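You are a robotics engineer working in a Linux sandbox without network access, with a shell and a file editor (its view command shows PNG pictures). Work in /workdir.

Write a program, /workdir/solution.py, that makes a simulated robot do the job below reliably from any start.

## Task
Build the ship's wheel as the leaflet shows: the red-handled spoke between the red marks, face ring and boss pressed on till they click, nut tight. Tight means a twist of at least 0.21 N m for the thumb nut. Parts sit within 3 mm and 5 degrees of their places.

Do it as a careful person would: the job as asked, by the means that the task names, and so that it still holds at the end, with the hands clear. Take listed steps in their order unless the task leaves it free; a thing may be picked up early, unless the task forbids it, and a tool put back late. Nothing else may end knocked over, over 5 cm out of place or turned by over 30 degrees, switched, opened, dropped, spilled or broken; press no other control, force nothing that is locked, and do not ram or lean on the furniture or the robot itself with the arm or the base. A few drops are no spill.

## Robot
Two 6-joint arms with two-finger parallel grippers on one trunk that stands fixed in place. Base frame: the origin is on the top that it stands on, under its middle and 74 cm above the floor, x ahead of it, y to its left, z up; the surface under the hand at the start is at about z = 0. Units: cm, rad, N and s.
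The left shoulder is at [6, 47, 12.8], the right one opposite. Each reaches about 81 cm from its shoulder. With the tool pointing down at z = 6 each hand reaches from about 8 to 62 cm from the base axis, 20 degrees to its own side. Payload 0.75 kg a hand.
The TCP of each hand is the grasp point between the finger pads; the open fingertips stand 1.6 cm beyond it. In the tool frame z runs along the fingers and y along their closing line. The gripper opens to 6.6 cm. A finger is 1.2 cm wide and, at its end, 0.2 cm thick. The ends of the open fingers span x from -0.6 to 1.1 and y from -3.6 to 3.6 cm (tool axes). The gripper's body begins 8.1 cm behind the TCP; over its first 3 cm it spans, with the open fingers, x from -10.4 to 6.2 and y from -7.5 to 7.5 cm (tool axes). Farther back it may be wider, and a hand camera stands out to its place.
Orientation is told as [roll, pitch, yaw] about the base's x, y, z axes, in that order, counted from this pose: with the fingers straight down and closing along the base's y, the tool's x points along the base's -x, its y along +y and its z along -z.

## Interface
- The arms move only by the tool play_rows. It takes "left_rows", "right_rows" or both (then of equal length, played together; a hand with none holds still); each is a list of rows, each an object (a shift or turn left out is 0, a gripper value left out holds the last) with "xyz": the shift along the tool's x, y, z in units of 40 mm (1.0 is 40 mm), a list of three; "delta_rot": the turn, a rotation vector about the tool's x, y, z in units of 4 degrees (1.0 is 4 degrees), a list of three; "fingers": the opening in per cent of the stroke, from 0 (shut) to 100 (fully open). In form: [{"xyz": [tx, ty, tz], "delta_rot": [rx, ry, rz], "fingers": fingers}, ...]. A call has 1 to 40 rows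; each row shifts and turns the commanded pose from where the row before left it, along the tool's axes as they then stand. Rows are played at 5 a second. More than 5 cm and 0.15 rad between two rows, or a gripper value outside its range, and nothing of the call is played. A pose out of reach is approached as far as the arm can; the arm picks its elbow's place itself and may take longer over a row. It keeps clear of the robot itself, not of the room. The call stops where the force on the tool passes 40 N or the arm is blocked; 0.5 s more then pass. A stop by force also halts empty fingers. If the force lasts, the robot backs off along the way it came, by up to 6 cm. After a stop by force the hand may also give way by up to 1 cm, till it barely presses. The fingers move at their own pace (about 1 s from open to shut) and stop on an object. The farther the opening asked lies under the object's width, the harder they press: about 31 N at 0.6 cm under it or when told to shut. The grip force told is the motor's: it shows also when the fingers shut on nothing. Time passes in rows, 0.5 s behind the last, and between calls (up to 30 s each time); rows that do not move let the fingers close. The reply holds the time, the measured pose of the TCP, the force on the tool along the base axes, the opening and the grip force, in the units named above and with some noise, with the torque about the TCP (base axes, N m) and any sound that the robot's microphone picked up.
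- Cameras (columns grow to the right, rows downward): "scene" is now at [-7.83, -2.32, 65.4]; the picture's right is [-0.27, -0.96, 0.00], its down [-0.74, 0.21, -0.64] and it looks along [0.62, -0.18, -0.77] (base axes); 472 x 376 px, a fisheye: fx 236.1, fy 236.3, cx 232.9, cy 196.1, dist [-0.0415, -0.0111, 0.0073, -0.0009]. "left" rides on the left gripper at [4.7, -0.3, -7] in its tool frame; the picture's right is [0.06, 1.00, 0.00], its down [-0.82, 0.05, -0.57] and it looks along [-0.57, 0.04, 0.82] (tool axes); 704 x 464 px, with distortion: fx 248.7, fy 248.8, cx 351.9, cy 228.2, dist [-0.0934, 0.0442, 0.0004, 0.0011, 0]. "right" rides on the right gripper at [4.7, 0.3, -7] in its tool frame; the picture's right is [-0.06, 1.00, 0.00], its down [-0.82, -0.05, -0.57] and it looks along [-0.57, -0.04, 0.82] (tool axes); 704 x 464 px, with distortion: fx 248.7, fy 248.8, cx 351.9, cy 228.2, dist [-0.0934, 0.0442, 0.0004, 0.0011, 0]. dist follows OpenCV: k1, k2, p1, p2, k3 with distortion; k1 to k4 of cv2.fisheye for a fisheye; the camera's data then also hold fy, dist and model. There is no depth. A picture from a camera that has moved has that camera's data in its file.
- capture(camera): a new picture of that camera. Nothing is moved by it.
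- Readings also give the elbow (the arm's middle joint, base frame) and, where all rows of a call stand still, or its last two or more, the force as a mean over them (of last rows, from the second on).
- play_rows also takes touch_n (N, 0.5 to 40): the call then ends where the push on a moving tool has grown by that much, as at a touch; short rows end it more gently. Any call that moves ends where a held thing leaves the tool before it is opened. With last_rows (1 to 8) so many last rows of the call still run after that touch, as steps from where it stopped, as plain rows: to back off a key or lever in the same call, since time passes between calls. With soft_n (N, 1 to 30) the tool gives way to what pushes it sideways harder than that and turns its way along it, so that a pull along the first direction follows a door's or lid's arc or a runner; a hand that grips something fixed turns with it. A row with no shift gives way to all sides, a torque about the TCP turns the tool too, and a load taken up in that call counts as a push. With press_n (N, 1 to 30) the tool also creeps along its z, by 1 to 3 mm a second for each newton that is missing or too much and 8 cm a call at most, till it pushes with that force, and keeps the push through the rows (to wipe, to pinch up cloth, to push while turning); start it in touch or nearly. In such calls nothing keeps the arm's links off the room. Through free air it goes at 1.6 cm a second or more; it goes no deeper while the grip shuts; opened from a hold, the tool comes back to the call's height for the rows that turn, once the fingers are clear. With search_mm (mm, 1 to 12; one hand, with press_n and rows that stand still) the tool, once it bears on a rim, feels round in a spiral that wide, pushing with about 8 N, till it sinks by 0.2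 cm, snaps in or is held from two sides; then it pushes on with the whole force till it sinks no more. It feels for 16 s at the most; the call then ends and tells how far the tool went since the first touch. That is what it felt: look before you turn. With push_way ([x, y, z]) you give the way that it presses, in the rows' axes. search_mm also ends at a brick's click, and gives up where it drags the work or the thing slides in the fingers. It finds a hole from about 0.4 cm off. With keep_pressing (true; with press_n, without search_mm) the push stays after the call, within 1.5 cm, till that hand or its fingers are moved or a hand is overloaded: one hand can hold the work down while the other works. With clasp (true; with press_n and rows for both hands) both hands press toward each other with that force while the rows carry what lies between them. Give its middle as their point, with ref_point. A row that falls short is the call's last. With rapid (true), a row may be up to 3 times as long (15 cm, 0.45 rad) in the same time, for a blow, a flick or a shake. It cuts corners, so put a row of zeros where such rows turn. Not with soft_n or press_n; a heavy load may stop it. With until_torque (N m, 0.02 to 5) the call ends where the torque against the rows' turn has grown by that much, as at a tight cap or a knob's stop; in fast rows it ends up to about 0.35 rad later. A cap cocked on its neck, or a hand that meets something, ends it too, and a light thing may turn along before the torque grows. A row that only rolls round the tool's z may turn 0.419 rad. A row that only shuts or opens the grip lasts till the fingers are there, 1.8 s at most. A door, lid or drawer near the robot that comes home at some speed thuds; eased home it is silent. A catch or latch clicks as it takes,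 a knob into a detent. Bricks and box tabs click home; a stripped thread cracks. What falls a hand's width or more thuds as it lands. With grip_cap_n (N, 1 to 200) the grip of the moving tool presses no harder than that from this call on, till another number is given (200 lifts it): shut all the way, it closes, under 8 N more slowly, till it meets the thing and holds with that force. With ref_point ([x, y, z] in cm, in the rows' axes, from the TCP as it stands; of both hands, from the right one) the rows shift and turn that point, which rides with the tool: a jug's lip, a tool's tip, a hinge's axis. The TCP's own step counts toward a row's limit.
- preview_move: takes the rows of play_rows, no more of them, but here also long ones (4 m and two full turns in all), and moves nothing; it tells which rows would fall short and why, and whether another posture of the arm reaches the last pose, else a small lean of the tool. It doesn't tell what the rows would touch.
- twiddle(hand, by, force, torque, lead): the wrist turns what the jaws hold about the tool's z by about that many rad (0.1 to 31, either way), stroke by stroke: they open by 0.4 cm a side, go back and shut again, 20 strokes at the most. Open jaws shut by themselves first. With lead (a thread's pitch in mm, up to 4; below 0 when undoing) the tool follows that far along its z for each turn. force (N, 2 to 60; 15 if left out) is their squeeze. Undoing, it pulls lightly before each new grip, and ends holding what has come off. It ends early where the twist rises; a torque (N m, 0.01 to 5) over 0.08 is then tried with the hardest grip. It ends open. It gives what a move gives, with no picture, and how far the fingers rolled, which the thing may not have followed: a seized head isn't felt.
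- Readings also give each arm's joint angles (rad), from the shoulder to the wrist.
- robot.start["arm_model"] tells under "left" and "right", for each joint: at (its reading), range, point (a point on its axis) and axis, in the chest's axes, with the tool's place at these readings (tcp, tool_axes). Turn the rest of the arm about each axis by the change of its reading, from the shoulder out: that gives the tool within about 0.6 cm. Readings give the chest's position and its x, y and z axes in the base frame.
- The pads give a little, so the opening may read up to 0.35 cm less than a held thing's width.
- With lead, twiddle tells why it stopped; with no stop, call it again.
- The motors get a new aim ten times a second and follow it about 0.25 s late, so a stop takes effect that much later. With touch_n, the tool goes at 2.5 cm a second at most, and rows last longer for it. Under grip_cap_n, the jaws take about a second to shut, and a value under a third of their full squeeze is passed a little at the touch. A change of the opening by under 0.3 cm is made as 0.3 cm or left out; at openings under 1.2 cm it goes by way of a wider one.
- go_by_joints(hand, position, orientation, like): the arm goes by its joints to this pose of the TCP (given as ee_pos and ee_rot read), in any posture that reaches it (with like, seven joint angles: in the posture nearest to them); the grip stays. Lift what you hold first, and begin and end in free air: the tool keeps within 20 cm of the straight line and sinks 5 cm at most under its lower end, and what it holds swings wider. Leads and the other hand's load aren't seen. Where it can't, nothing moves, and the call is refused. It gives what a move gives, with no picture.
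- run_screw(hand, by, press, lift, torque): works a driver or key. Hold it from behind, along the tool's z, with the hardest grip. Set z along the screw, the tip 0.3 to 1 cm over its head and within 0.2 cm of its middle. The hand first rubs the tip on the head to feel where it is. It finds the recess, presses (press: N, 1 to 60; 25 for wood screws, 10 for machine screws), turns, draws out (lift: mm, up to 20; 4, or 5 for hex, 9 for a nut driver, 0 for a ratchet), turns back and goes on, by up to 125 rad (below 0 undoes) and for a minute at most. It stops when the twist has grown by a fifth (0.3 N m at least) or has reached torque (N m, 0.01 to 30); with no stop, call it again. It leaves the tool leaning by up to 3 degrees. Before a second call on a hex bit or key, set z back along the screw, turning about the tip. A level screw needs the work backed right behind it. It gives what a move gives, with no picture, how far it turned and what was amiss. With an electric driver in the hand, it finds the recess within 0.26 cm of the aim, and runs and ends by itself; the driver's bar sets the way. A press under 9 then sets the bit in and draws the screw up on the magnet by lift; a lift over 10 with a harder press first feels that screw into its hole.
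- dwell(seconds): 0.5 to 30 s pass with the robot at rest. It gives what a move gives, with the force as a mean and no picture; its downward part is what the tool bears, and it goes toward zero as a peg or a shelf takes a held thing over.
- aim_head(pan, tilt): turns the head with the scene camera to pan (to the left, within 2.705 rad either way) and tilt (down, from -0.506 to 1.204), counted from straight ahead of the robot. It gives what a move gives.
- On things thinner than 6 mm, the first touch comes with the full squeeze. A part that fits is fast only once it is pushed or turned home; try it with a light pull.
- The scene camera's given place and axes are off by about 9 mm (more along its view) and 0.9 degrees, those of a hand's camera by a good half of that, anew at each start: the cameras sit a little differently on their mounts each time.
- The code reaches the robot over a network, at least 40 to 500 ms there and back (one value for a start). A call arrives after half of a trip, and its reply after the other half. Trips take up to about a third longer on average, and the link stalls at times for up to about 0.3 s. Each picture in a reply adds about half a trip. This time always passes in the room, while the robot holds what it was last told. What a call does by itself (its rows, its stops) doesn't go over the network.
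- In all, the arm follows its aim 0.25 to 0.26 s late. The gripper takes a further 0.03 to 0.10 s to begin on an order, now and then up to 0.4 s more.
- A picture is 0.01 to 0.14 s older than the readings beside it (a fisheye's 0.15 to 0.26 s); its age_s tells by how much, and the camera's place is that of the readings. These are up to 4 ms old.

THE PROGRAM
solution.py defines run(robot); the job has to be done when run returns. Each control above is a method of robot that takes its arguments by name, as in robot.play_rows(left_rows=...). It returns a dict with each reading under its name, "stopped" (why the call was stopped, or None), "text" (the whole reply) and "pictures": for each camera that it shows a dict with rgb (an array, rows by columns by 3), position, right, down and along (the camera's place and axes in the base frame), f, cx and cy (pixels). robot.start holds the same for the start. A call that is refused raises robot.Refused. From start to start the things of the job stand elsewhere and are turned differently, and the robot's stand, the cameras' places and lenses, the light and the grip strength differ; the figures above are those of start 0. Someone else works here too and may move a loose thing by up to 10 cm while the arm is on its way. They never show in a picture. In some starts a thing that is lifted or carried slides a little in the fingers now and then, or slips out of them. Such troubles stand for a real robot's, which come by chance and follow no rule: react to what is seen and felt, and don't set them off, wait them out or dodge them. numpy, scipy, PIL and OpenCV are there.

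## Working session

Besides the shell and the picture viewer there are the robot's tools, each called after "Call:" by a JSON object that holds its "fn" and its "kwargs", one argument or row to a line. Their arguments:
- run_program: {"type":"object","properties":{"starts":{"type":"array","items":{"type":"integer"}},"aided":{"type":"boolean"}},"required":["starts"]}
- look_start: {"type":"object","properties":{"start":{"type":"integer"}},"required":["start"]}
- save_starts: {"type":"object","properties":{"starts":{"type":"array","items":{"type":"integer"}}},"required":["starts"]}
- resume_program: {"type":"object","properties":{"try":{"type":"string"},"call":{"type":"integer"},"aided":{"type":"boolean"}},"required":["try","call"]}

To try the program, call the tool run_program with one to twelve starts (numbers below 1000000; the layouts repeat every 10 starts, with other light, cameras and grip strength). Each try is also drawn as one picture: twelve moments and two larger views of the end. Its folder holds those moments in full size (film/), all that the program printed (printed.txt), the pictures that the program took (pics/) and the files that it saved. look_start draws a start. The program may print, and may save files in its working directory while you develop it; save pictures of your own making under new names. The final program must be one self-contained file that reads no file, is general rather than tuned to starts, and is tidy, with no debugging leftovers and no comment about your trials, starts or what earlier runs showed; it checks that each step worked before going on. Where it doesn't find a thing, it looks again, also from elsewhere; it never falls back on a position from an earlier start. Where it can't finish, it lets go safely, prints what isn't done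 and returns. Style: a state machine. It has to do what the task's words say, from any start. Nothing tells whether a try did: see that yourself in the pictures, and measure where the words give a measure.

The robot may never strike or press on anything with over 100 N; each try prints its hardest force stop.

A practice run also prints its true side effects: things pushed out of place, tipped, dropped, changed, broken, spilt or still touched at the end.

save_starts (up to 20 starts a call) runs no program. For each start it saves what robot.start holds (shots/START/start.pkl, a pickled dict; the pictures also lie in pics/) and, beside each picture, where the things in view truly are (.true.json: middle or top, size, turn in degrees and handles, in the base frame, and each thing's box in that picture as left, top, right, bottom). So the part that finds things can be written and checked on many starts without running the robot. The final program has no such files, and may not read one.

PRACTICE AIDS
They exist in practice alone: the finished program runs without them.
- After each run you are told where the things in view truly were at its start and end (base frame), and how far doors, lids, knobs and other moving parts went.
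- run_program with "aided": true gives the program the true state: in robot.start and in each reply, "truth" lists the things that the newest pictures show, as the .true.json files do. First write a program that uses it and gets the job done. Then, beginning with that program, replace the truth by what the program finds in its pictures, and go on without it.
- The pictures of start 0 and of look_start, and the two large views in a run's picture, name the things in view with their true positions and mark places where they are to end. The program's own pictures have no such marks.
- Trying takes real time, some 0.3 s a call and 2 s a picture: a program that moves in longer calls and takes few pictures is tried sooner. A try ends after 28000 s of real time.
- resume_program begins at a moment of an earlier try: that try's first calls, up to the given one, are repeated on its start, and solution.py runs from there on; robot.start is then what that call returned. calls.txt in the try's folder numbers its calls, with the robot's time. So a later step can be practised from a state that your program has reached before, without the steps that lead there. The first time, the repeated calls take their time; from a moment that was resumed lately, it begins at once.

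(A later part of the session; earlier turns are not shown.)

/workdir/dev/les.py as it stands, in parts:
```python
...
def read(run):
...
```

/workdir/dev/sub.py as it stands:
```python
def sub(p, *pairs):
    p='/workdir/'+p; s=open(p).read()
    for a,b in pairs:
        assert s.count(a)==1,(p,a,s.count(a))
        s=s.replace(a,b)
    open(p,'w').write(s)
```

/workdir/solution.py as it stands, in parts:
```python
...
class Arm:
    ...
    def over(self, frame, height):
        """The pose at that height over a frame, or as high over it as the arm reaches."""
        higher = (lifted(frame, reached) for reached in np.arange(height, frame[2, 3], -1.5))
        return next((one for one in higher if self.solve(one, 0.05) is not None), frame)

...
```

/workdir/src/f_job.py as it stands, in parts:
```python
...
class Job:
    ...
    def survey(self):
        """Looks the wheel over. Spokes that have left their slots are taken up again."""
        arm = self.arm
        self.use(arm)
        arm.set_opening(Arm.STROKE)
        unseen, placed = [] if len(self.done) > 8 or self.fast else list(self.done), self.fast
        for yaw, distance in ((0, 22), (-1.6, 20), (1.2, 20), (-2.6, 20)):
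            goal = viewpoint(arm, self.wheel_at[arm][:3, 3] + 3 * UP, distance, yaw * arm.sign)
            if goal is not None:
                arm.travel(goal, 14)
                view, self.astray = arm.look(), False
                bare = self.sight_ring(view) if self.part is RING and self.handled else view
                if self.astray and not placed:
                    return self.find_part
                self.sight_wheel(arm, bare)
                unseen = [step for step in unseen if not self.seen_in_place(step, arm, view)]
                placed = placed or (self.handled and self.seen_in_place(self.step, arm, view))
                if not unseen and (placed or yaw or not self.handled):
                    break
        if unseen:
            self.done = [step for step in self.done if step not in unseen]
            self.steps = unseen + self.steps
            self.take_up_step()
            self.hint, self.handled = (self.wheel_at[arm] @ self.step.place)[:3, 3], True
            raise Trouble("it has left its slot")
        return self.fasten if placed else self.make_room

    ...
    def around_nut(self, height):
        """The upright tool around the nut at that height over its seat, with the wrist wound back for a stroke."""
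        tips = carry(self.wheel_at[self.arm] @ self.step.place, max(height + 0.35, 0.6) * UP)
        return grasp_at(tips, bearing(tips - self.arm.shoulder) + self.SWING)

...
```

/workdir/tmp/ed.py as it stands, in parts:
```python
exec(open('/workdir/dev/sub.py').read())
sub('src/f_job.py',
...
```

Call:
{"fn": "run_program", "kwargs": {
  "starts": [4100,4322,4544,4766],
  "aided": true
}}

```text
start 4100: the program ran to its end; ended at 791 s after 567 calls; force stops 0; side effects: none; picture: runs/057_start4100/film.png
truly, at the start (base frame, cm): wheel back middle [21.1, -0.9, 3.1], turned 152.0 degrees; red handled spoke middle [30.1, 30.9, 2.3], turned -87.0 degrees; spoke middle [30.3, 27.1, 2.3], turned -87.0 degrees; spoke middle [30.5, 23.3, 2.3], turned -87.0 degrees; spoke middle [29.2, 49.8, 2.3], turned -87.0 degrees; spoke middle [29.4, 46.0, 2.3], turned -87.0 degrees; spoke middle [29.5, 42.3, 2.3], turned -87.0 degrees; spoke middle [29.7, 38.5, 2.3], turned -87.0 degrees; spoke middle [29.9, 34.7, 2.3], turned -87.0 degrees; hub plate middle [28.6, -31.7, 1.4], turned -88.0 degrees; face ring middle [27.1, -30.9, 2.2], turned 16.0 degrees; thumb nut middle [33.8, -47.0, 1.4], turned -88.0 degrees; red boss middle [24.9, -49.0, 1.8], turned 179.0 degrees; leaflet middle [55.0, -2.3, 13.3], turned -91.0 degrees; wheel parts board middle [28.8, -35.7, 0.8], turned -88.0 degrees; wheel parts board middle [29.3, 36.6, 1.3], turned -87.0 degrees
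truly, at the end (base frame, cm): wheel back middle [21.0, -1.0, 3.1], turned 152.0 degrees; red handled spoke middle [30.1, 30.9, 2.3], turned -87.0 degrees; spoke middle [30.3, 27.1, 2.3], turned -87.0 degrees; spoke middle [30.5, 23.3, 2.3], turned -87.0 degrees; spoke middle [29.2, 49.8, 2.3], turned -87.0 degrees; spoke middle [29.4, 46.0, 2.3], turned -87.0 degrees; spoke middle [29.5, 42.3, 2.3], turned -87.0 degrees; spoke middle [29.7, 38.5, 2.3], turned -87.0 degrees; spoke middle [29.9, 34.7, 2.3], turned -87.0 degrees; hub plate middle [21.0, -1.1, 3.9], turned -83.0 degrees; face ring middle [21.0, -1.0, 4.0], turned -28.0 degrees; thumb nut middle [21.0, -1.0, 4.8], turned -69.0 degrees; red boss middle [24.9, -49.0, 1.8], turned 179.0 degrees; wheel parts board middle [28.8, -35.7, 0.8], turned -88.0 degrees; wheel parts board middle [29.3, 36.6, 1.3], turned -87.0 degrees; leaflet middle [55.0, -2.3, 13.3], turned -91.0 degrees
tighten right strokes 9 room before 0.51 after 0.05 twist 0.27 T[0.0, 0.0, 4.8] -69/0 
tighten right strokes 10 room before 0.71 after 0.03 twist 0.24 T[0.0, 0.0, 4.8] -70/0 
tighten right strokes 11 room before 0.39 after 0.16 twist 0.29 T[0.0, 0.0, 4.8] -70/0 
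tighten right strokes 12 room before 0.54 after 0.29 twist 0.30 T[0.0, 0.0, 4.8] -70/0 
tighten right strokes 13 room before 0.60 after 0.37 twist 0.33 T[0.0, 0.0, 4.8] -70/0 
tighten right strokes 14 room before 0.75 after 0.30 twist 0.27 T[0.0, 0.0, 4.8] -70/0 
tighten right strokes 15 room before 0.57 after 0.35 twist 0.31 T[0.0, 0.0, 4.8] -70/0 
tighten right strokes 16 room before 0.62 after 0.35 twist 0.30 T[0.0, 0.0, 4.8] -69/0 
The wheel is built.

start 4322: the program ran to its end; ended at 673 s after 553 calls; force stops 0; side effects: none; picture: runs/057_start4322/film.png
truly, at the start (base frame, cm): wheel back middle [29.7, 1.7, 3.1], turned -31.0 degrees; red handled spoke middle [35.9, 30.9, 2.3], turned -93.0 degrees; spoke middle [35.7, 27.1, 2.3], turned -93.0 degrees; spoke middle [35.5, 23.3, 2.3], turned -93.0 degrees; spoke middle [36.9, 49.9, 2.3], turned -93.0 degrees; spoke middle [36.7, 46.1, 2.3], turned -93.0 degrees; spoke middle [36.5, 42.3, 2.3], turned -93.0 degrees; spoke middle [36.3, 38.5, 2.3], turned -93.0 degrees; spoke middle [36.1, 34.7, 2.3], turned -93.0 degrees; hub plate middle [29.5, -29.3, 1.4], turned -76.0 degrees; face ring middle [29.5, -29.3, 2.2], turned -76.0 degrees; thumb nut middle [37.7, -43.3, 1.4], turned -76.0 degrees; red boss middle [29.0, -45.5, 1.8], turned -76.0 degrees; wheel parts board middle [30.5, -33.2, 0.8], turned -76.0 degrees; leaflet middle [60.4, 3.5, 13.3], turned -91.0 degrees; wheel parts board middle [35.6, 36.7, 1.3], turned -93.0 degrees
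truly, at the end (base frame, cm): wheel back middle [29.7, 1.7, 3.1], turned -31.0 degrees; red handled spoke middle [35.9, 30.9, 2.3], turned -93.0 degrees; spoke middle [35.7, 27.1, 2.3], turned -93.0 degrees; spoke middle [35.5, 23.3, 2.3], turned -93.0 degrees; spoke middle [36.9, 49.9, 2.3], turned -93.0 degrees; spoke middle [36.7, 46.1, 2.3], turned -93.0 degrees; spoke middle [36.5, 42.3, 2.3], turned -93.0 degrees; spoke middle [36.3, 38.5, 2.3], turned -93.0 degrees; spoke middle [36.1, 34.7, 2.3], turned -93.0 degrees; hub plate middle [29.7, 1.6, 3.9], turned -79.0 degrees; face ring middle [29.7, 1.7, 4.0], turned -121.0 degrees; thumb nut middle [29.7, 1.7, 4.8], turned -109.0 degrees; red boss middle [29.0, -45.5, 1.8], turned -76.0 degrees; wheel parts board middle [30.5, -33.2, 0.8], turned -76.0 degrees; wheel parts board middle [35.6, 36.7, 1.3], turned -93.0 degrees; leaflet middle [60.4, 3.5, 13.3], turned -91.0 degrees
tighten left strokes 9 room before 0.58 after 0.27 twist 0.27 T[0.0, 0.0, 4.8] -107/0 
tighten left strokes 10 room before 0.56 after 0.15 twist 0.27 T[0.0, 0.0, 4.8] -109/0 
tighten left strokes 11 room before 0.64 after 0.50 twist 0.28 T[0.0, 0.0, 4.8] -107/0 
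tighten left strokes 12 room before 0.49 after 0.32 twist 0.31 T[0.0, 0.0, 4.8] -109/0 
tighten left strokes 13 room before 0.72 after 0.49 twist 0.37 T[0.0, 0.0, 4.8] -109/0 
tighten left strokes 14 room before 0.50 after 0.30 twist 0.33 T[0.0, 0.0, 4.8] -109/0 
tighten left strokes 15 room before 0.64 after 0.47 twist 0.30 T[0.0, 0.0, 4.8] -107/0 
tighten left strokes 16 room before 0.58 after 0.45 twist 0.30 T[0.0, 0.0, 4.8] -109/0 
The wheel is built.

start 4544: the program ran to its end; ended at 972 s after 640 calls; force stops 0; side effects: none; picture: runs/057_start4544/film.png
truly, at the start (base frame, cm): wheel back middle [25.2, 8.2, 3.1], turned 86.0 degrees; red handled spoke middle [30.3, 31.1, 2.3], turned -90.0 degrees; spoke middle [30.3, 27.3, 2.3], turned -90.0 degrees; spoke middle [30.3, 23.5, 2.3], turned -90.0 degrees; spoke middle [30.4, 50.1, 2.3], turned -90.0 degrees; spoke middle [30.4, 46.3, 2.3], turned -90.0 degrees; spoke middle [30.4, 42.5, 2.3], turned -90.0 degrees; spoke middle [30.3, 38.7, 2.3], turned -90.0 degrees; spoke middle [30.3, 34.9, 2.3], turned -90.0 degrees; hub plate middle [32.1, -21.4, 1.4], turned -82.0 degrees; face ring middle [32.1, -21.4, 2.2], turned -82.0 degrees; thumb nut middle [39.6, -38.9, 1.4], turned 140.0 degrees; red boss middle [32.0, -38.7, 1.8], turned 98.0 degrees; wheel parts board middle [29.8, 36.9, 1.3], turned -90.0 degrees; wheel parts board middle [32.7, -25.3, 0.8], turned -82.0 degrees; leaflet middle [60.3, 5.8, 13.3], turned -93.0 degrees
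truly, at the end (base frame, cm): wheel back middle [25.0, 8.3, 3.1], turned 86.0 degrees; red handled spoke middle [30.3, 31.1, 2.3], turned -90.0 degrees; spoke middle [30.3, 27.3, 2.3], turned -90.0 degrees; spoke middle [30.3, 23.5, 2.3], turned -90.0 degrees; spoke middle [30.4, 50.1, 2.3], turned -90.0 degrees; spoke middle [30.4, 46.3, 2.3], turned -90.0 degrees; spoke middle [30.4, 42.5, 2.3], turned -90.0 degrees; spoke middle [30.3, 38.7, 2.3], turned -90.0 degrees; spoke middle [30.3, 34.9, 2.3], turned -90.0 degrees; hub plate middle [25.1, 8.2, 3.9], turned -86.0 degrees; face ring middle [25.0, 8.3, 4.0], turned -4.0 degrees; thumb nut middle [25.0, 8.3, 4.8], turned 98.0 degrees; red boss middle [32.0, -38.7, 1.8], turned 98.0 degrees; wheel parts board middle [29.8, 36.9, 1.3], turned -90.0 degrees; wheel parts board middle [32.7, -25.3, 0.8], turned -82.0 degrees; leaflet middle [60.3, 5.8, 13.3], turned -93.0 degrees
Setback with the face ring: it is not where it was.
Setback with the thumb nut: it is not where it was.
tighten left strokes 9 room before 0.54 after 0.22 twist 0.26 T[0.0, 0.0, 4.8] 101/0 
Setback with the thumb nut: a move was stopped: stopped in row 2 (left hand): the held thing left the tool; the commanded pose is now the measured one.
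tighten left strokes 10 room before 0.74 after 0.59 twist 0.34 T[0.0, 0.0, 4.8] 100/0 
tighten left strokes 11 room before 0.52 after 0.40 twist 0.37 T[0.0, 0.0, 4.8] 99/0 
tighten left strokes 12 room before 0.62 after 0.47 twist 0.33 T[0.0, 0.0, 4.8] 101/0 
tighten left strokes 13 room before 0.63 after 0.51 twist 0.30 T[0.0, 0.0, 4.8] 100/0 
tighten left strokes 14 room before 0.50 after 0.36 twist 0.32 T[0.0, 0.0, 4.8] 99/0 
tighten left strokes 15 room before 0.70 after 0.50 twist 0.38 T[0.0, 0.0, 4.8] 99/0 
tighten left strokes 16 room before 0.48 after 0.29 twist 0.29 T[0.0, 0.0, 4.8] 98/0 
The wheel is built.

start 4766: the program ran to its end; ended at 638 s after 529 calls; force stops 0; side effects: none; picture: runs/057_start4766/film.png
truly, at the start (base frame, cm): wheel back middle [34.9, 1.9, 3.1], turned 157.0 degrees; red handled spoke middle [32.9, 30.3, 2.3], turned -89.0 degrees; spoke middle [32.9, 26.5, 2.3], turned -89.0 degrees; spoke middle [33.0, 22.7, 2.3], turned -89.0 degrees; spoke middle [32.7, 49.3, 2.3], turned -89.0 degrees; spoke middle [32.7, 45.5, 2.3], turned -89.0 degrees; spoke middle [32.8, 41.7, 2.3], turned -89.0 degrees; spoke middle [32.8, 37.9, 2.3], turned -89.0 degrees; spoke middle [32.9, 34.1, 2.3], turned -89.0 degrees; hub plate middle [31.0, -31.1, 1.4], turned -94.0 degrees; face ring middle [29.9, -28.4, 2.2], turned 170.0 degrees; thumb nut middle [34.5, -46.9, 1.4], turned -94.0 degrees; red boss middle [25.5, -46.3, 1.8], turned -94.0 degrees; leaflet middle [59.5, -1.5, 13.3], turned -90.0 degrees; wheel parts board middle [30.8, -35.1, 0.8], turned -94.0 degrees; wheel parts board middle [32.3, 36.1, 1.3], turned -89.0 degrees
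truly, at the end (base frame, cm): wheel back middle [34.7, 1.6, 3.1], turned 157.0 degrees; red handled spoke middle [32.9, 30.3, 2.3], turned -89.0 degrees; spoke middle [32.9, 26.5, 2.3], turned -89.0 degrees; spoke middle [33.0, 22.7, 2.3], turned -89.0 degrees; spoke middle [32.7, 49.3, 2.3], turned -89.0 degrees; spoke middle [32.7, 45.5, 2.3], turned -89.0 degrees; spoke middle [32.8, 41.7, 2.3], turned -89.0 degrees; spoke middle [32.8, 37.9, 2.3], turned -89.0 degrees; spoke middle [32.9, 34.1, 2.3], turned -89.0 degrees; hub plate middle [34.7, 1.7, 3.9], turned -117.0 degrees; face ring middle [34.7, 1.6, 4.0], turned 157.0 degrees; thumb nut middle [34.7, 1.6, 4.8], turned -103.0 degrees; red boss middle [25.5, -46.3, 1.8], turned -94.0 degrees; wheel parts board middle [30.8, -35.1, 0.8], turned -94.0 degrees; wheel parts board middle [32.3, 36.1, 1.3], turned -89.0 degrees; leaflet middle [59.5, -1.5, 13.3], turned -90.0 degrees
tighten right strokes 9 room before 0.52 after 0.34 twist 0.29 T[0.0, 0.0, 4.8] -95/0 
tighten right strokes 10 room before 0.56 after 0.34 twist 0.30 T[0.0, 0.0, 4.8] -100/0 
tighten right strokes 11 room before 0.69 after 0.55 twist 0.41 T[0.0, 0.0, 4.8] -101/0 
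tighten right strokes 12 room before 0.54 after 0.38 twist 0.32 T[0.0, 0.0, 4.8] -101/0 
tighten right strokes 13 room before 0.64 after 0.46 twist 0.38 T[0.0, 0.0, 4.8] -102/0 
tighten right strokes 14 room before 0.56 after 0.42 twist 0.29 T[0.0, 0.0, 4.8] -102/0 
tighten right strokes 15 room before 0.61 after 0.41 twist 0.38 T[0.0, 0.0, 4.8] -102/0 
tighten right strokes 16 room before 0.55 after 0.37 twist 0.29 T[0.0, 0.0, 4.8] -103/0 
The wheel is built.
```

```bash
cd /workdir && grep -B6 -A12 "held thing left" runs/057_start4544/log.txt | cut -c1-200 | head -40; n=$(grep -n "held thing left" runs/057_start4544/mycalls.txt | head -1 | cut -d: -f1); sed -n $((n-9)),$((n+3))p runs/057_start4544/mycalls.txt | cut -c1-170; for s in 4100 4322 4544 4766; do echo $s; grep -E "\] shut" runs/057_start$s/log.txt | cut -d']' -f2- | tail -10; done
```

```text
[470 705 v60] creep 0.251 0.362 2.85 [-0.5, 0.1, 14.3] [-0.16, -0.09, 0.37]
[471 707 v60] creep 0.225 0.33 2.87 [1.7, -0.6, 13.9] [0.01, 0.01, 0.33]
[472 709 v60] creep 0.216 0.272 2.87 [-0.4, 0.3, 11.4] [-0.17, -0.2, 0.28]
[476 715 v61] wheel 0.676 398 [ 0.6 -0.9  0.1  0.  -0.5 -0.1] T[25.1, 8.3, 3.1] 86/0
[476 715 v61] nut 0.844 [-0.1 -0.1 -0.4  0.1 -0.  -0. ] T[0.0, 0.0, 4.8] 101/0
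[478 719 v61] grip 0.646 [ 0.7  0.1 -0.2  0.1  0.3  0.1]
[479 720 v61]    >> play_rows {'stopped': 'stopped in row 2 (left hand): the held thing left the tool; the commanded pose is now the measured one', 'stopped in row 2 (left hand)': 'the held thing left
[479 720 v61] !! TROUBLE a move was stopped: stopped in row 2 (left hand): the held thing left the tool; the commanded pose is now the measured one
[480 720 v61]    truth [([25.1, 8.3, 3.1], 86.0, 0), ([25.1, 8.3, 4.8], 101.0, 0)]
[480 720 v61] == recover thumb nut 1 left
[487 729 v61] == survey thumb nut 1 left
[495 739 v62] wheel 0.741 698 [-0.   0.7 -0.3  0.1  0.4 -0.1] T[25.1, 8.3, 3.1] 86/0
[495 739 v62] in place? face ring 0.746 448 [-0.  -0.   0.1  0.  -0.   0. ] T[0.0, 0.0, 4.0] -4/0
[495 739 v62] in place? hub plate 0.664 289 [ 0.3  1.   1.4  1.4 -3.9  0. ] T[0.0, -0.1, 3.9] -86/0
[495 739 v62] in place? thumb nut 0.504 139 [ 0.3 -0.2  2.1 -0.2 -0.6  0. ] T[0.0, 0.0, 4.8] 101/0
[500 748 v63] wheel 0.762 665 [ 0.1 -0.5 -0.3 -0.4 -0.4  0.1] T[25.1, 8.3, 3.1] 86/0
[500 748 v63] in place? hub plate 0.706 293 [-0.3 -0.7  2.  -6.5 -0.6 -0. ] T[0.0, -0.1, 3.9] -86/0
[500 748 v63] in place? thumb nut 0.629 132 [0.1 0.1 0.1 1.4 0.4 0. ] T[0.0, 0.0, 4.8] 101/0
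[505 758 v64] wheel 0.781 667 [ 0.   0.4  0.3  0.3  0.2 -0.1] T[25.1, 8.3, 3.1] 86/0
[505 758 v64] in place? hub plate 0.761 285 [-0.1  1.3  2.3  3.3 -2.4  0. ] T[0.0, -0.1, 3.9] -86/0
470 705.2 play_rows {'left_rows': 5} [25.14, 8.85, 6.35] F [-0.5, 0.1, 14.3] M [-0.16, -0.09, 0.37] 2.85 30.1 
471 707.1 play_rows {'left_rows': 5} [25.19, 8.9, 6.32] F [1.7, -0.6, 13.9] M [0.01, 0.01, 0.33] 2.87 30.4 
472 709.0 play_rows {'left_rows': 5} [25.24, 8.93, 6.31] F [-0.4, 0.3, 11.4] M [-0.17, -0.2, 0.28] 2.87 29.8 
473 710.1 go_by_joints {'hand': 'left'} [25.24, 8.93, 6.32] F [0.7, -1.7, 0.2] M [-0.15, 0.06, 0.04] 2.87 30.2 
474 711.6 play_rows {'left_rows': 2} [25.28, 8.94, 6.33] F [0.4, -1.6, -0.8] M [0.0, 0.07, 0.0] 4.77 0.1 
475 715.2 play_rows {'left_rows': 14} [25.23, 8.94, 6.28] F [1.3, -1.2, 0.5] M [0.11, 0.15, -0.02] 4.77 0.1 
476 715.2 capture {'camera': 'left'} 
477 717.6 go_by_joints {'hand': 'left'} [25.13, 8.8, 6.41] F [1.4, -2.7, -3.1] M [0.03, 0.01, 0.02] 4.77 0.1 
478 718.6 go_by_joints {'hand': 'left'} [25.04, 8.74, 6.72] F [-0.4, -0.5, -3.9] M [-0.17, -0.17, -0.06] 4.77 0.1 
479 720.3 play_rows {'left_rows': 2} [24.98, 8.58, 7.13] F [0.3, -2.3, 0.3] M [-0.09, -0.07, -0.05] 0.72 30.3 {'stopped': 'stopped in row 2 (left hand): the held thing le
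481 721.9 go_by_joints {'hand': 'left'} [24.98, 8.58, 7.13] F [-0.4, -0.7, 0.2] M [0.0, -0.06, 0.05] 0.71 29.8 
482 722.9 go_by_joints {'hand': 'left'} [24.98, 8.58, 7.13] F [-0.9, -1.4, 0.0] M [0.01, -0.07, 0.04] 0.71 29.7 
483 724.8 play_rows {'left_rows': 2} [25.03, 8.6, 7.14] F [0.3, -0.9, -1.2] M [-0.01, 0.05, 0.03] 4.77 0.0 
4100
 shut 0.384 [ 0.  -0.3  0.2 -0.4 -0.2  0.2] 2.81
 shut 0.443 [ 0.3 -0.3  0.5 -0.3 -0.3  0.1] 2.89
 shut 0.572 [ 0.9 -0.4  0.1  0.2  0.1 -0.1] 2.81
 shut 0.78 [ 1.3 -0.6 -1.3  0.1  0.3 -0.1] 2.86
 shut 0.429 [-0.7  0.3  1.9 -0.   0.  -0. ] 2.89
 shut 0.617 [ 0.1 -0.6  0.3  0.2  0.1 -0. ] 2.86
 shut 0.627 [-0.7 -0.2  0.2  0.2  0.1 -0. ] 2.86
 shut 0.815 [ 0.5 -0.5 -1.7  0.1  0.   0.1] 2.86
 shut 0.617 [-1.5 -0.5  0.2  0.1 -0.1 -0.3] 2.86
 shut 0.684 [-0.8 -0.1 -0.3  0.2  0.1  0.2] 2.86
4322
 shut 0.298 [ 0.1  0.   0.6  0.1 -0.1 -0.2] 2.88
 shut 0.602 [ 0.7 -0.1 -1.3  0.2  0.3 -0.1] 2.83
 shut 0.643 [ 0.4  0.1 -0.7  0.1  0.1 -0.1] 2.83
 shut 0.62 [ 0.6  0.  -0.   0.1 -0.   0.1] 2.83
 shut 0.714 [-1.  -0.  -0.9  0.2 -0.   0. ] 2.86
 shut 0.577 [ 0.5  0.   0.5 -0.   0.1  0.1] 2.86
 shut 0.802 [ 0.1 -0.5 -1.7 -0.   0.1  0. ] 2.86
 shut 0.556 [ 0.  -0.   0.7 -0.3  0.3  0.1] 2.88
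 shut 0.702 [-0.2  0.1 -0.9  0.4 -0.  -0.1] 2.86
 shut 0.625 [-0.8 -0.   0.  -0.1 -0.3  0.2] 2.86
4544
 shut 0.361 [-0.4  0.   0.4  0.3 -0.1  0.3] 2.89
 shut 0.358 [-0.2  0.3  1.3 -0.1 -0.   0.1] 2.84
 shut 0.611 [-0.1 -0.2 -0.3 -0.   0.   0.1] 2.84
 shut 0.811 [ 0.6 -0.3 -1.7 -0.   0.1  0.1] 2.85
 shut 0.58 [ 0.1 -0.3  0.6 -0.2 -0.2 -0. ] 2.87
 shut 0.692 [-0.9  0.2 -0.5  0.2  0.  -0.2] 2.86
 shut 0.681 [-0.6  0.4 -0.4 -0.1 -0.  -0. ] 2.85
 shut 0.562 [ 0.4 -0.2  0.8 -0.1  0.2  0.1] 2.87
 shut 0.789 [-0.1 -0.2 -1.5  0.2  0.1 -0. ] 2.86
 shut 0.576 [ 0.6 -0.1  0.6  0.1  0.3 -0.1] 2.87
4766
 shut 0.377 [ 0.2 -0.1  0.2 -0.1  0.   0. ] 2.81
 shut 0.522 [-0.5  0.  -0.4  0.1  0.   0. ] 2.89
 shut 0.571 [-0.2 -0.2 -0.1  0.1  0.  -0.2] 2.81
 shut 0.605 [-0.3 -0.2  0.2  0.   0.  -0.4] 2.81
 shut 0.759 [-0.  -0.2 -1.4  0.   0.   0.1] 2.81
 shut 0.616 [ 1.  -0.4  0.1 -0.   0.4  0.1] 2.81
 shut 0.709 [-0.1 -0.4 -0.9 -0.   0.  -0.1] 2.81
 shut 0.608 [-2.  -0.   0.1 -0.1 -0.4 -0.1] 2.81
 shut 0.656 [-0.4 -0.2 -0.4  0.4 -0.2  0.1] 2.81
 shut 0.595 [ 0.6 -0.2  0.3  0.   0.2 -0. ] 2.81
```

```bash
cd /workdir && sed -n '/def find_part/,/def feel_held/p' src/f_job.py; grep -n "def confirms" -A14 src/d_parts.py; grep -A40 "TROUBLE a move" runs/057_start4544/log.txt | grep -E "==|thumb" | cut -c1-150; grep -h "in place? thumb" runs/0[45]*/log.txt | awk '{print $8}' | sort -n | tr '\n' ' '
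```

```text
    def find_part(self):
        """Looks from one lookout after another. Once a find has come to nothing, a weak one is only the last resort."""
        if self.lying is not None:
            self.tried.append((self.lying[:3, 3], (self.lying @ self.grasp)[:3, :3]))
        self.lying, self.grasp = None, pose()
        start = self.LOOKOUTS[int(self.step.side < 0)] if self.hint is None else self.hint
        lookouts = sorted(self.LOOKOUTS, key=lambda target: norm(target - start))
        fits, enough = [], 0.7 if self.step.setbacks and isinstance(self.trouble, PartLost) else 0
        for target in lookouts if self.hint is None else [np.clip(start, (18, -44, 2), (46, 44, 2))] + lookouts:
            arm = self.arms[int(target[1] + 8 * self.step.side > 0)]
            goal = viewpoint(arm, target, 30, 0, 0.2)
            if goal is None:
                continue
            self.use(arm)
            arm.set_opening(Arm.STROKE)
            arm.travel(goal)
            view = arm.look()
            fits += self.part.find_all(view, target, 20, self.to_be_had) + self.find_tumbled(view, target, 20)
            if DEBUG: DEBUG.log("found", [(round(float(f.quality), 2), f.pose[:3, 3].round(1).tolist()) for f in fits[:6]])  #DBG
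            if any(fit.good(enough) for fit in fits):
                break
        if not fits:
            raise Trouble("it can't be found")
        self.note_lying(max(fits, key=lambda fit: fit.merit() / (1 + len(self.tries_at(fit.pose)))).pose)
        self.plans = 0
        return self.plan_grasp

    def find_tumbled(self, view, middle, half):
        """Fits of a small part that has been handled, as it may lie beside the wheel after a fall."""
        def beside_wheel(frame):
            return self.to_be_had(frame) and norm((frame - self.wheel_at[self.arm])[:2, 3]) > 12 and 18 < frame[0, 3] < 48

        model = TUMBLED.get(self.part)
        return model.find_all(view, middle, half, beside_wheel) if model and self.handled else []

    def tries_at(self, frame):
        """The tool's axes in the tries that have failed with the part lying there."""
        return [axes for spot, axes in self.tried if norm((spot - frame[:3, 3])[:2]) < 2]

    def to_be_had(self, frame):
        """Whether a part that was seen lies on the table and is none of those in the wheel."""
        built_in = any(self.part.overlap(self.wheel_at[self.arm] @ step.place, frame)
                       for step in self.done if step.part.shape is self.part.shape)
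        return frame[0, 3] < 52 and abs(frame[1, 3]) < 62 and not built_in

    def note_lying(self, frame):
        """The nut's faces look alike, so its top is taken to face the way it was left."""
        if self.part is NUT and not self.astray and frame[:3, 2] @ (self.facing + 0.3 * UP) < 0:
            frame = frame @ pose(NUT_SHAPE.height * UP, turn([PI, 0, 0]))
        self.lying = frame if tilt(frame) > 0.06 else levelled(frame)
        self.hint = frame[:3, 3]

    def best_place(self, arm, grasp, start, known):
        """The cost and the turn of the place to which a grasp brings the part best; known keeps strains for reuse."""
        options = []
        for angle, roll in product(self.step.turns, self.step.rolls):
            place = self.step.place @ pose(rotation=turn_z(angle) @ turn([roll, 0, 0]))
            there = self.wheel_at[arm] @ place @ grasp
            key = (there.round(2) + 0.0).tobytes()
            if key not in known:
                known[key] = strain(arm, there) + 3 * abs(there[2, 1]) - 0.1 * (self.part is RING) * there[1, 3] * arm.sign
            options.append((known[key] + 0.03 * abs(wrap(bearing(there[:, 0]) - bearing(start[:, 0]))), place))
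        return min(options, key=lambda option: option[0])

    def obstruction(self, arm, tool, opening):
        """The share of the open fingers that the wheel would be in the way of."""
        return self.wheel.shape.filled(carry(inv(self.wheel_at[arm]) @ tool, finger_points(opening))).mean()

    def plan_grasp(self):
        """Chooses the arm and the grasp that serve both for taking and for placing; one that has failed costs more."""
        if self.part in TUMBLED and tilt(self.lying) > 1:
            return self.turn_up
        for arm in (self.arm, self.other):
            lying, known = self.wheel_at[arm] @ inv(self.wheel_at[self.arm]) @ self.lying, {}
            options = []
            for turned in (lying @ level((0, 0, 0), angle) for angle in self.step.turns):
                for grasp, cost in self.step.grasps:
                    start = turned @ grasp
                    cost += strain(arm, start) + 4 * abs(start[2, 1])
                    cost += 0.7 * sum(norm(axes - start[:3, :3]) < 0.8 for axes in self.tries_at(lying))
                    cost += 30 * self.obstruction(arm, start, self.step.width + 1)
                    cost -= 0.2 * self.pressed * start[1, 3] * arm.sign
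                    if np.isfinite(cost):
                        options.append((cost + self.best_place(arm, grasp, start, known)[0], turned, grasp))
            cost, turned, grasp = min(options, key=lambda option: option[0], default=(np.inf, None, None))
            if np.isfinite(cost):
                self.use(arm)
                self.lying, self.grasp, self.plans = turned, grasp, self.plans + 1
                if DEBUG: DEBUG.log("grasp", arm.side, cost, (turned @ grasp)[:3, 2], tilt(lying))  #DBG
                return self.approach
        raise PartLost("it is out of reach")

    def sight_lying(self):
        """Brings the pose of the part to be taken up to date; tells whether the grasp as planned still suits it."""
        view, part, before = self.arm.look(), self.part, self.lying
        if part is RING and norm(view.eye - before[:3, 3]) < 19:
            fit = fit_outline(view, RING_SHAPE, before, (0.2, 0.2, 0.1, 0.002, 0.002, 0.005), (3, 2, 2))
        else:
            fit = part.locate(view, before, 24)
        if DEBUG: DEBUG.log("lying", fit.quality, fit.count, fit.pose[:3, 3], DEBUG.mm(offset(self.lying, fit.pose)))  #DBG
        unmoved = fit.good(0.75) and norm((fit.pose - before)[:3, 3]) < 1.2
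        fits = [fit] if (unmoved or part.confirms(view, fit)) and self.to_be_had(fit.pose) else []
        if not fits or not fit.good(0.7):
            fits += part.find_all(view, before[:3, 3], 12, self.to_be_had)
            if DEBUG: DEBUG.log("  about", [(round(float(f.quality), 2), f.pose[:3, 3].round(1).tolist()) for f in fits[:6]])  #DBG
        fits += self.find_tumbled(view, before[:3, 3], 6)
        fits = [one for one in fits if one.good(0.68 - 0.03 * self.step.setbacks)]
        if not fits or self.plans > 4:
            raise PartLost("it is not where it was")
        self.note_lying(max(fits, key=lambda one: one.merit() * (1.05 if one is fit else 1)).pose)
        change = offset(before, self.lying)
        return norm(change[:3]) < 3 and norm(change[3:]) < 0.12

    def over_grasp(self):
        return lifted(shifted(self.lying @ self.grasp, 4 * UP), 7.5)

    def approach(self):
        arm = self.arm
        if self.part is RING:
            goal = viewpoint(arm, self.lying[:3, 3], 21, bearing(-(self.lying @ self.grasp)[:, 0]))
            if goal is not None:
                arm.travel(goal)
                if not self.sight_lying():
                    return self.plan_grasp
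        arm.travel(self.over_grasp())
        cramped = self.obstruction(arm, self.lying @ self.grasp, self.step.gape)
        arm.set_opening(self.step.width + 1 if cramped else self.step.gape)
        for _ in range(4):
            if not self.sight_lying():
                return self.plan_grasp
            miss = difference(self.over_grasp(), arm.tool)
            if norm(miss[:2]) < 0.3 and abs(miss[2]) < 1 and norm(miss[3:]) < 0.04:
                break
            arm.move(self.over_grasp())
        return self.grip

    def grip(self):
        arm, goal = self.arm, self.lying @ self.grasp
        self.handled = True
        arm.settle(shifted(goal, 1.9 * UP), 0.2)
        arm.move(goal, step=0.7)
        arm.ease()
        if difference(arm.tool, goal)[2] > 0.4:
            raise Trouble("something is in the way of the fingers")
        arm.set_opening(0)
        self.picked_at, self.held, self.goes, self.strokes = arm.tool, inv(arm.tool) @ self.lying, 0, 0
        self.held[1, 3] = inv(self.grasp)[1, 3]
        if self.origin is None:
            self.origin = self.lying
        if DEBUG: DEBUG.log("gripped", arm.opening, DEBUG.mm(offset(inv(self.grasp), self.held)))  #DBG
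        self.feel_held()
        if self.pressed and norm((self.lying - self.wheel_at[arm])[:2, 3]) < 1.2:
            return self.try_by_pull
        arm.move(shifted(arm.tool, 2.8 * UP))
        self.feel_held()
        return self.set_aside if self.astray else self.carry

    def feel_held(self):
29:    def confirms(self, view, fit):
30-        return fit.good(self.least) and -0.6 < fit.pose[2, 3] < 9 and self.looks_right(view, fit.pose)
31-
32-    def fit(self, view, guesses, reach):
33-        return best_fit(view, self.shape, guesses, self.DOUBT, reach)
34-
35-    def locate(self, view, guess, reach):
36-        """Fits the part about a guess whose distance and tilt are in doubt."""
37-        def about(frames):
38-            return self.fit(view, [shifted(frame, farther * unit(frame[:3, 3] - view.eye))
39-                                   for frame in frames for farther in (0, -0.5, 0.5, -1, 1)], reach)
40-
41-        fit = max((about([guess @ side]) for side in self.SIDES), key=Fit.merit)
42-        for frames in ([levelled(fit.pose)], [levelled(guess) @ side @ lean for side in self.SIDES for lean in self.LEANS]):
43-            if frames and fit.good(0.25) and not fit.good(0.8):
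[480 720 v61] == recover thumb nut 1 left
[487 729 v61] == survey thumb nut 1 left
[495 739 v62] in place? thumb nut 0.504 139 [ 0.3 -0.2  2.1 -0.2 -0.6  0. ] T[0.0, 0.0, 4.8] 101/0
[500 748 v63] in place? thumb nut 0.629 132 [0.1 0.1 0.1 1.4 0.4 0. ] T[0.0, 0.0, 4.8] 101/0
[510 768 v65] == fasten thumb nut 1 left
[510 768 v65] == screw_nut thumb nut 1 left
0.287 0.301 0.329 0.373 0.46 0.46 0.475 0.479 0.482 0.482 0.482 0.486 0.486 0.49 0.5 0.503 0.503 0.504 0.514 0.517 0.517 0.594 0.601 0.629 0.678 0.732 0.755 0.759 0.761 0.761 0.762 0.764 0.769 0.776 0.78 0.78 0.782 0.782 0.782 0.787 0.789 0.789 0.793 0.793 0.794 0.796 0.797 0.8 0.801 0.803 0.803 0.804 0.806 0.807 0.81 0.81 0.81 0.81 0.811 0.813 0.816 0.819 0.823 0.824 0.825 0.827 0.83 0.831 0.832 0.836 0.837 0.837 0.837 0.837 0.844 0.844 0.844 0.845 0.845 0.851 0.851 0.852 0.852 0.858 0.858 0.859 0.864 0.865 0.872 0.873 0.873 0.873 0.873 0.873 0.874 0.879 0.88 0.88 0.88 0.88 0.881 0.887 0.894 0.894 0.894 0.9 0.9 0.901 0.902 0.908 0.908 0.915 0.921 0.923 0.923 0.936 0.937 0.944 0.951 0.958 
```

```bash
cd /workdir && cat > /tmp/edit4.py <<'EOF'
exec(open('/workdir/dev/sub.py').read())
sub('src/f_job.py',
('''        """Looks the wheel over. Spokes that have left their slots are taken up again."""
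''', '''        """Looks the wheel over. Spokes that have left their slots are taken up again; a threaded nut stays on."""
'''),
('''        unseen, placed = [] if len(self.done) > 8 or self.fast else list(self.done), self.fast
''', '''        unseen = [] if len(self.done) > 8 or self.fast else list(self.done)
        placed = self.fast or self.strokes > 2
'''),
('max(height + 0.35, 0.6)', 'max(height + 0.33, 0.55)'))
EOF
python3 /tmp/edit4.py; python3 build.py && awk 'length>125' solution.py; grep -c DEBUG solution.py; grep -n "self.twist\b" solution.py; rm -rf tmp/src_v11; cp -r src tmp/src_v11; cp solution.py tmp/final_v11.py; diff tmp/final_v10.py tmp/final_v11.py; grep -nE "open\(|pickle|truth|import " solution.py; head -20 solution.py
```

```text
1931 lines
0
1210,1211c1210,1211
<         self.tried, self.facing = [], UP
<         self.plans = self.goes = self.strokes = self.twist = 0
---
>         self.tried, self.twists, self.facing = [], [], UP
>         self.plans = self.goes = self.strokes = 0
1238a1239,1243
>     def tight(self):
>         """Whether the nut has borne a twist with some to spare or, after many goes, at least the one that is asked for."""
>         return max(self.twists, default=0) > (self.FIRM if len(self.twists) < 6 else self.TIGHT)
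> 
>     @property
1242c1247
<         return self.twist > self.TIGHT or (clicked and self.part in (RING, BOSS)) or self.bore_pull
---
>         return self.tight or (clicked and self.part in (RING, BOSS)) or self.bore_pull
1373c1378
<         """Looks the wheel over. Spokes that have left their slots are taken up again."""
---
>         """Looks the wheel over. Spokes that have left their slots are taken up again; a threaded nut stays on."""
1377c1382,1383
<         unseen, placed = [] if len(self.done) > 8 or self.fast else list(self.done), self.fast
---
>         unseen = [] if len(self.done) > 8 or self.fast else list(self.done)
>         placed = self.fast or self.strokes > 2
1785c1791
<         tips = carry(self.wheel_at[self.arm] @ self.step.place, max(height + 0.35, 0.6) * UP)
---
>         tips = carry(self.wheel_at[self.arm] @ self.step.place, max(height + 0.33, 0.55) * UP)
1811c1817
<         arm, heights, twists = self.arm, [self.step.rest], []
---
>         arm, heights = self.arm, [self.step.rest]
1814c1820
<         while len(twists) < 6 and self.twist < self.FIRM:
---
>         while not self.tight:
1818c1824
<             if len(heights) > 18 or (len(heights) > 6 and heights[-1] > max(0.1, heights[-6] - 0.12)):
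---
>             if len(heights) > 6 and heights[-1] > max(0.1, heights[-6] - 0.12):
1819a1826,1827
>             if len(heights) > 18:
>                 raise Trouble("it doesn't get tight")
1828,1829c1836
<                 twists.append(self.tighten())
<                 self.twist = max(twists)
---
>                 self.twists.append(self.tighten())
1832c1839
<             if len(twists) < 6 and self.twist < self.FIRM:
---
>             if not self.tight:
1835,1836d1841
<         if not self.fast:
<             raise Trouble("it doesn't get tight")
7:from copy import copy
8:from dataclasses import dataclass
9:from functools import cached_property
10:from itertools import accumulate, product
12:import cv2
13:import numpy as np
14:from numpy.linalg import inv, norm
15:from scipy.optimize import least_squares
16:from scipy.spatial.transform import Rotation
"""Builds the ship's wheel: spokes, face ring, hub plate, thumb nut and boss.

The parts are found by fitting models of their edges to the pictures. The same fits calibrate each
arm and its camera. A state machine takes the leaflet's steps in order and checks each of them.
Lengths are in cm, angles in rad; a pose is a 4 x 4 matrix, in the base frame unless named otherwise.
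"""
from copy import copy
from dataclasses import dataclass
from functools import cached_property
from itertools import accumulate, product

import cv2
import numpy as np
from numpy.linalg import inv, norm
from scipy.optimize import least_squares
from scipy.spatial.transform import Rotation

PI = np.pi
UP = np.array([0.0, 0.0, 1.0])
DOWNWARD = np.diag([-1.0, 1.0, -1.0])
```

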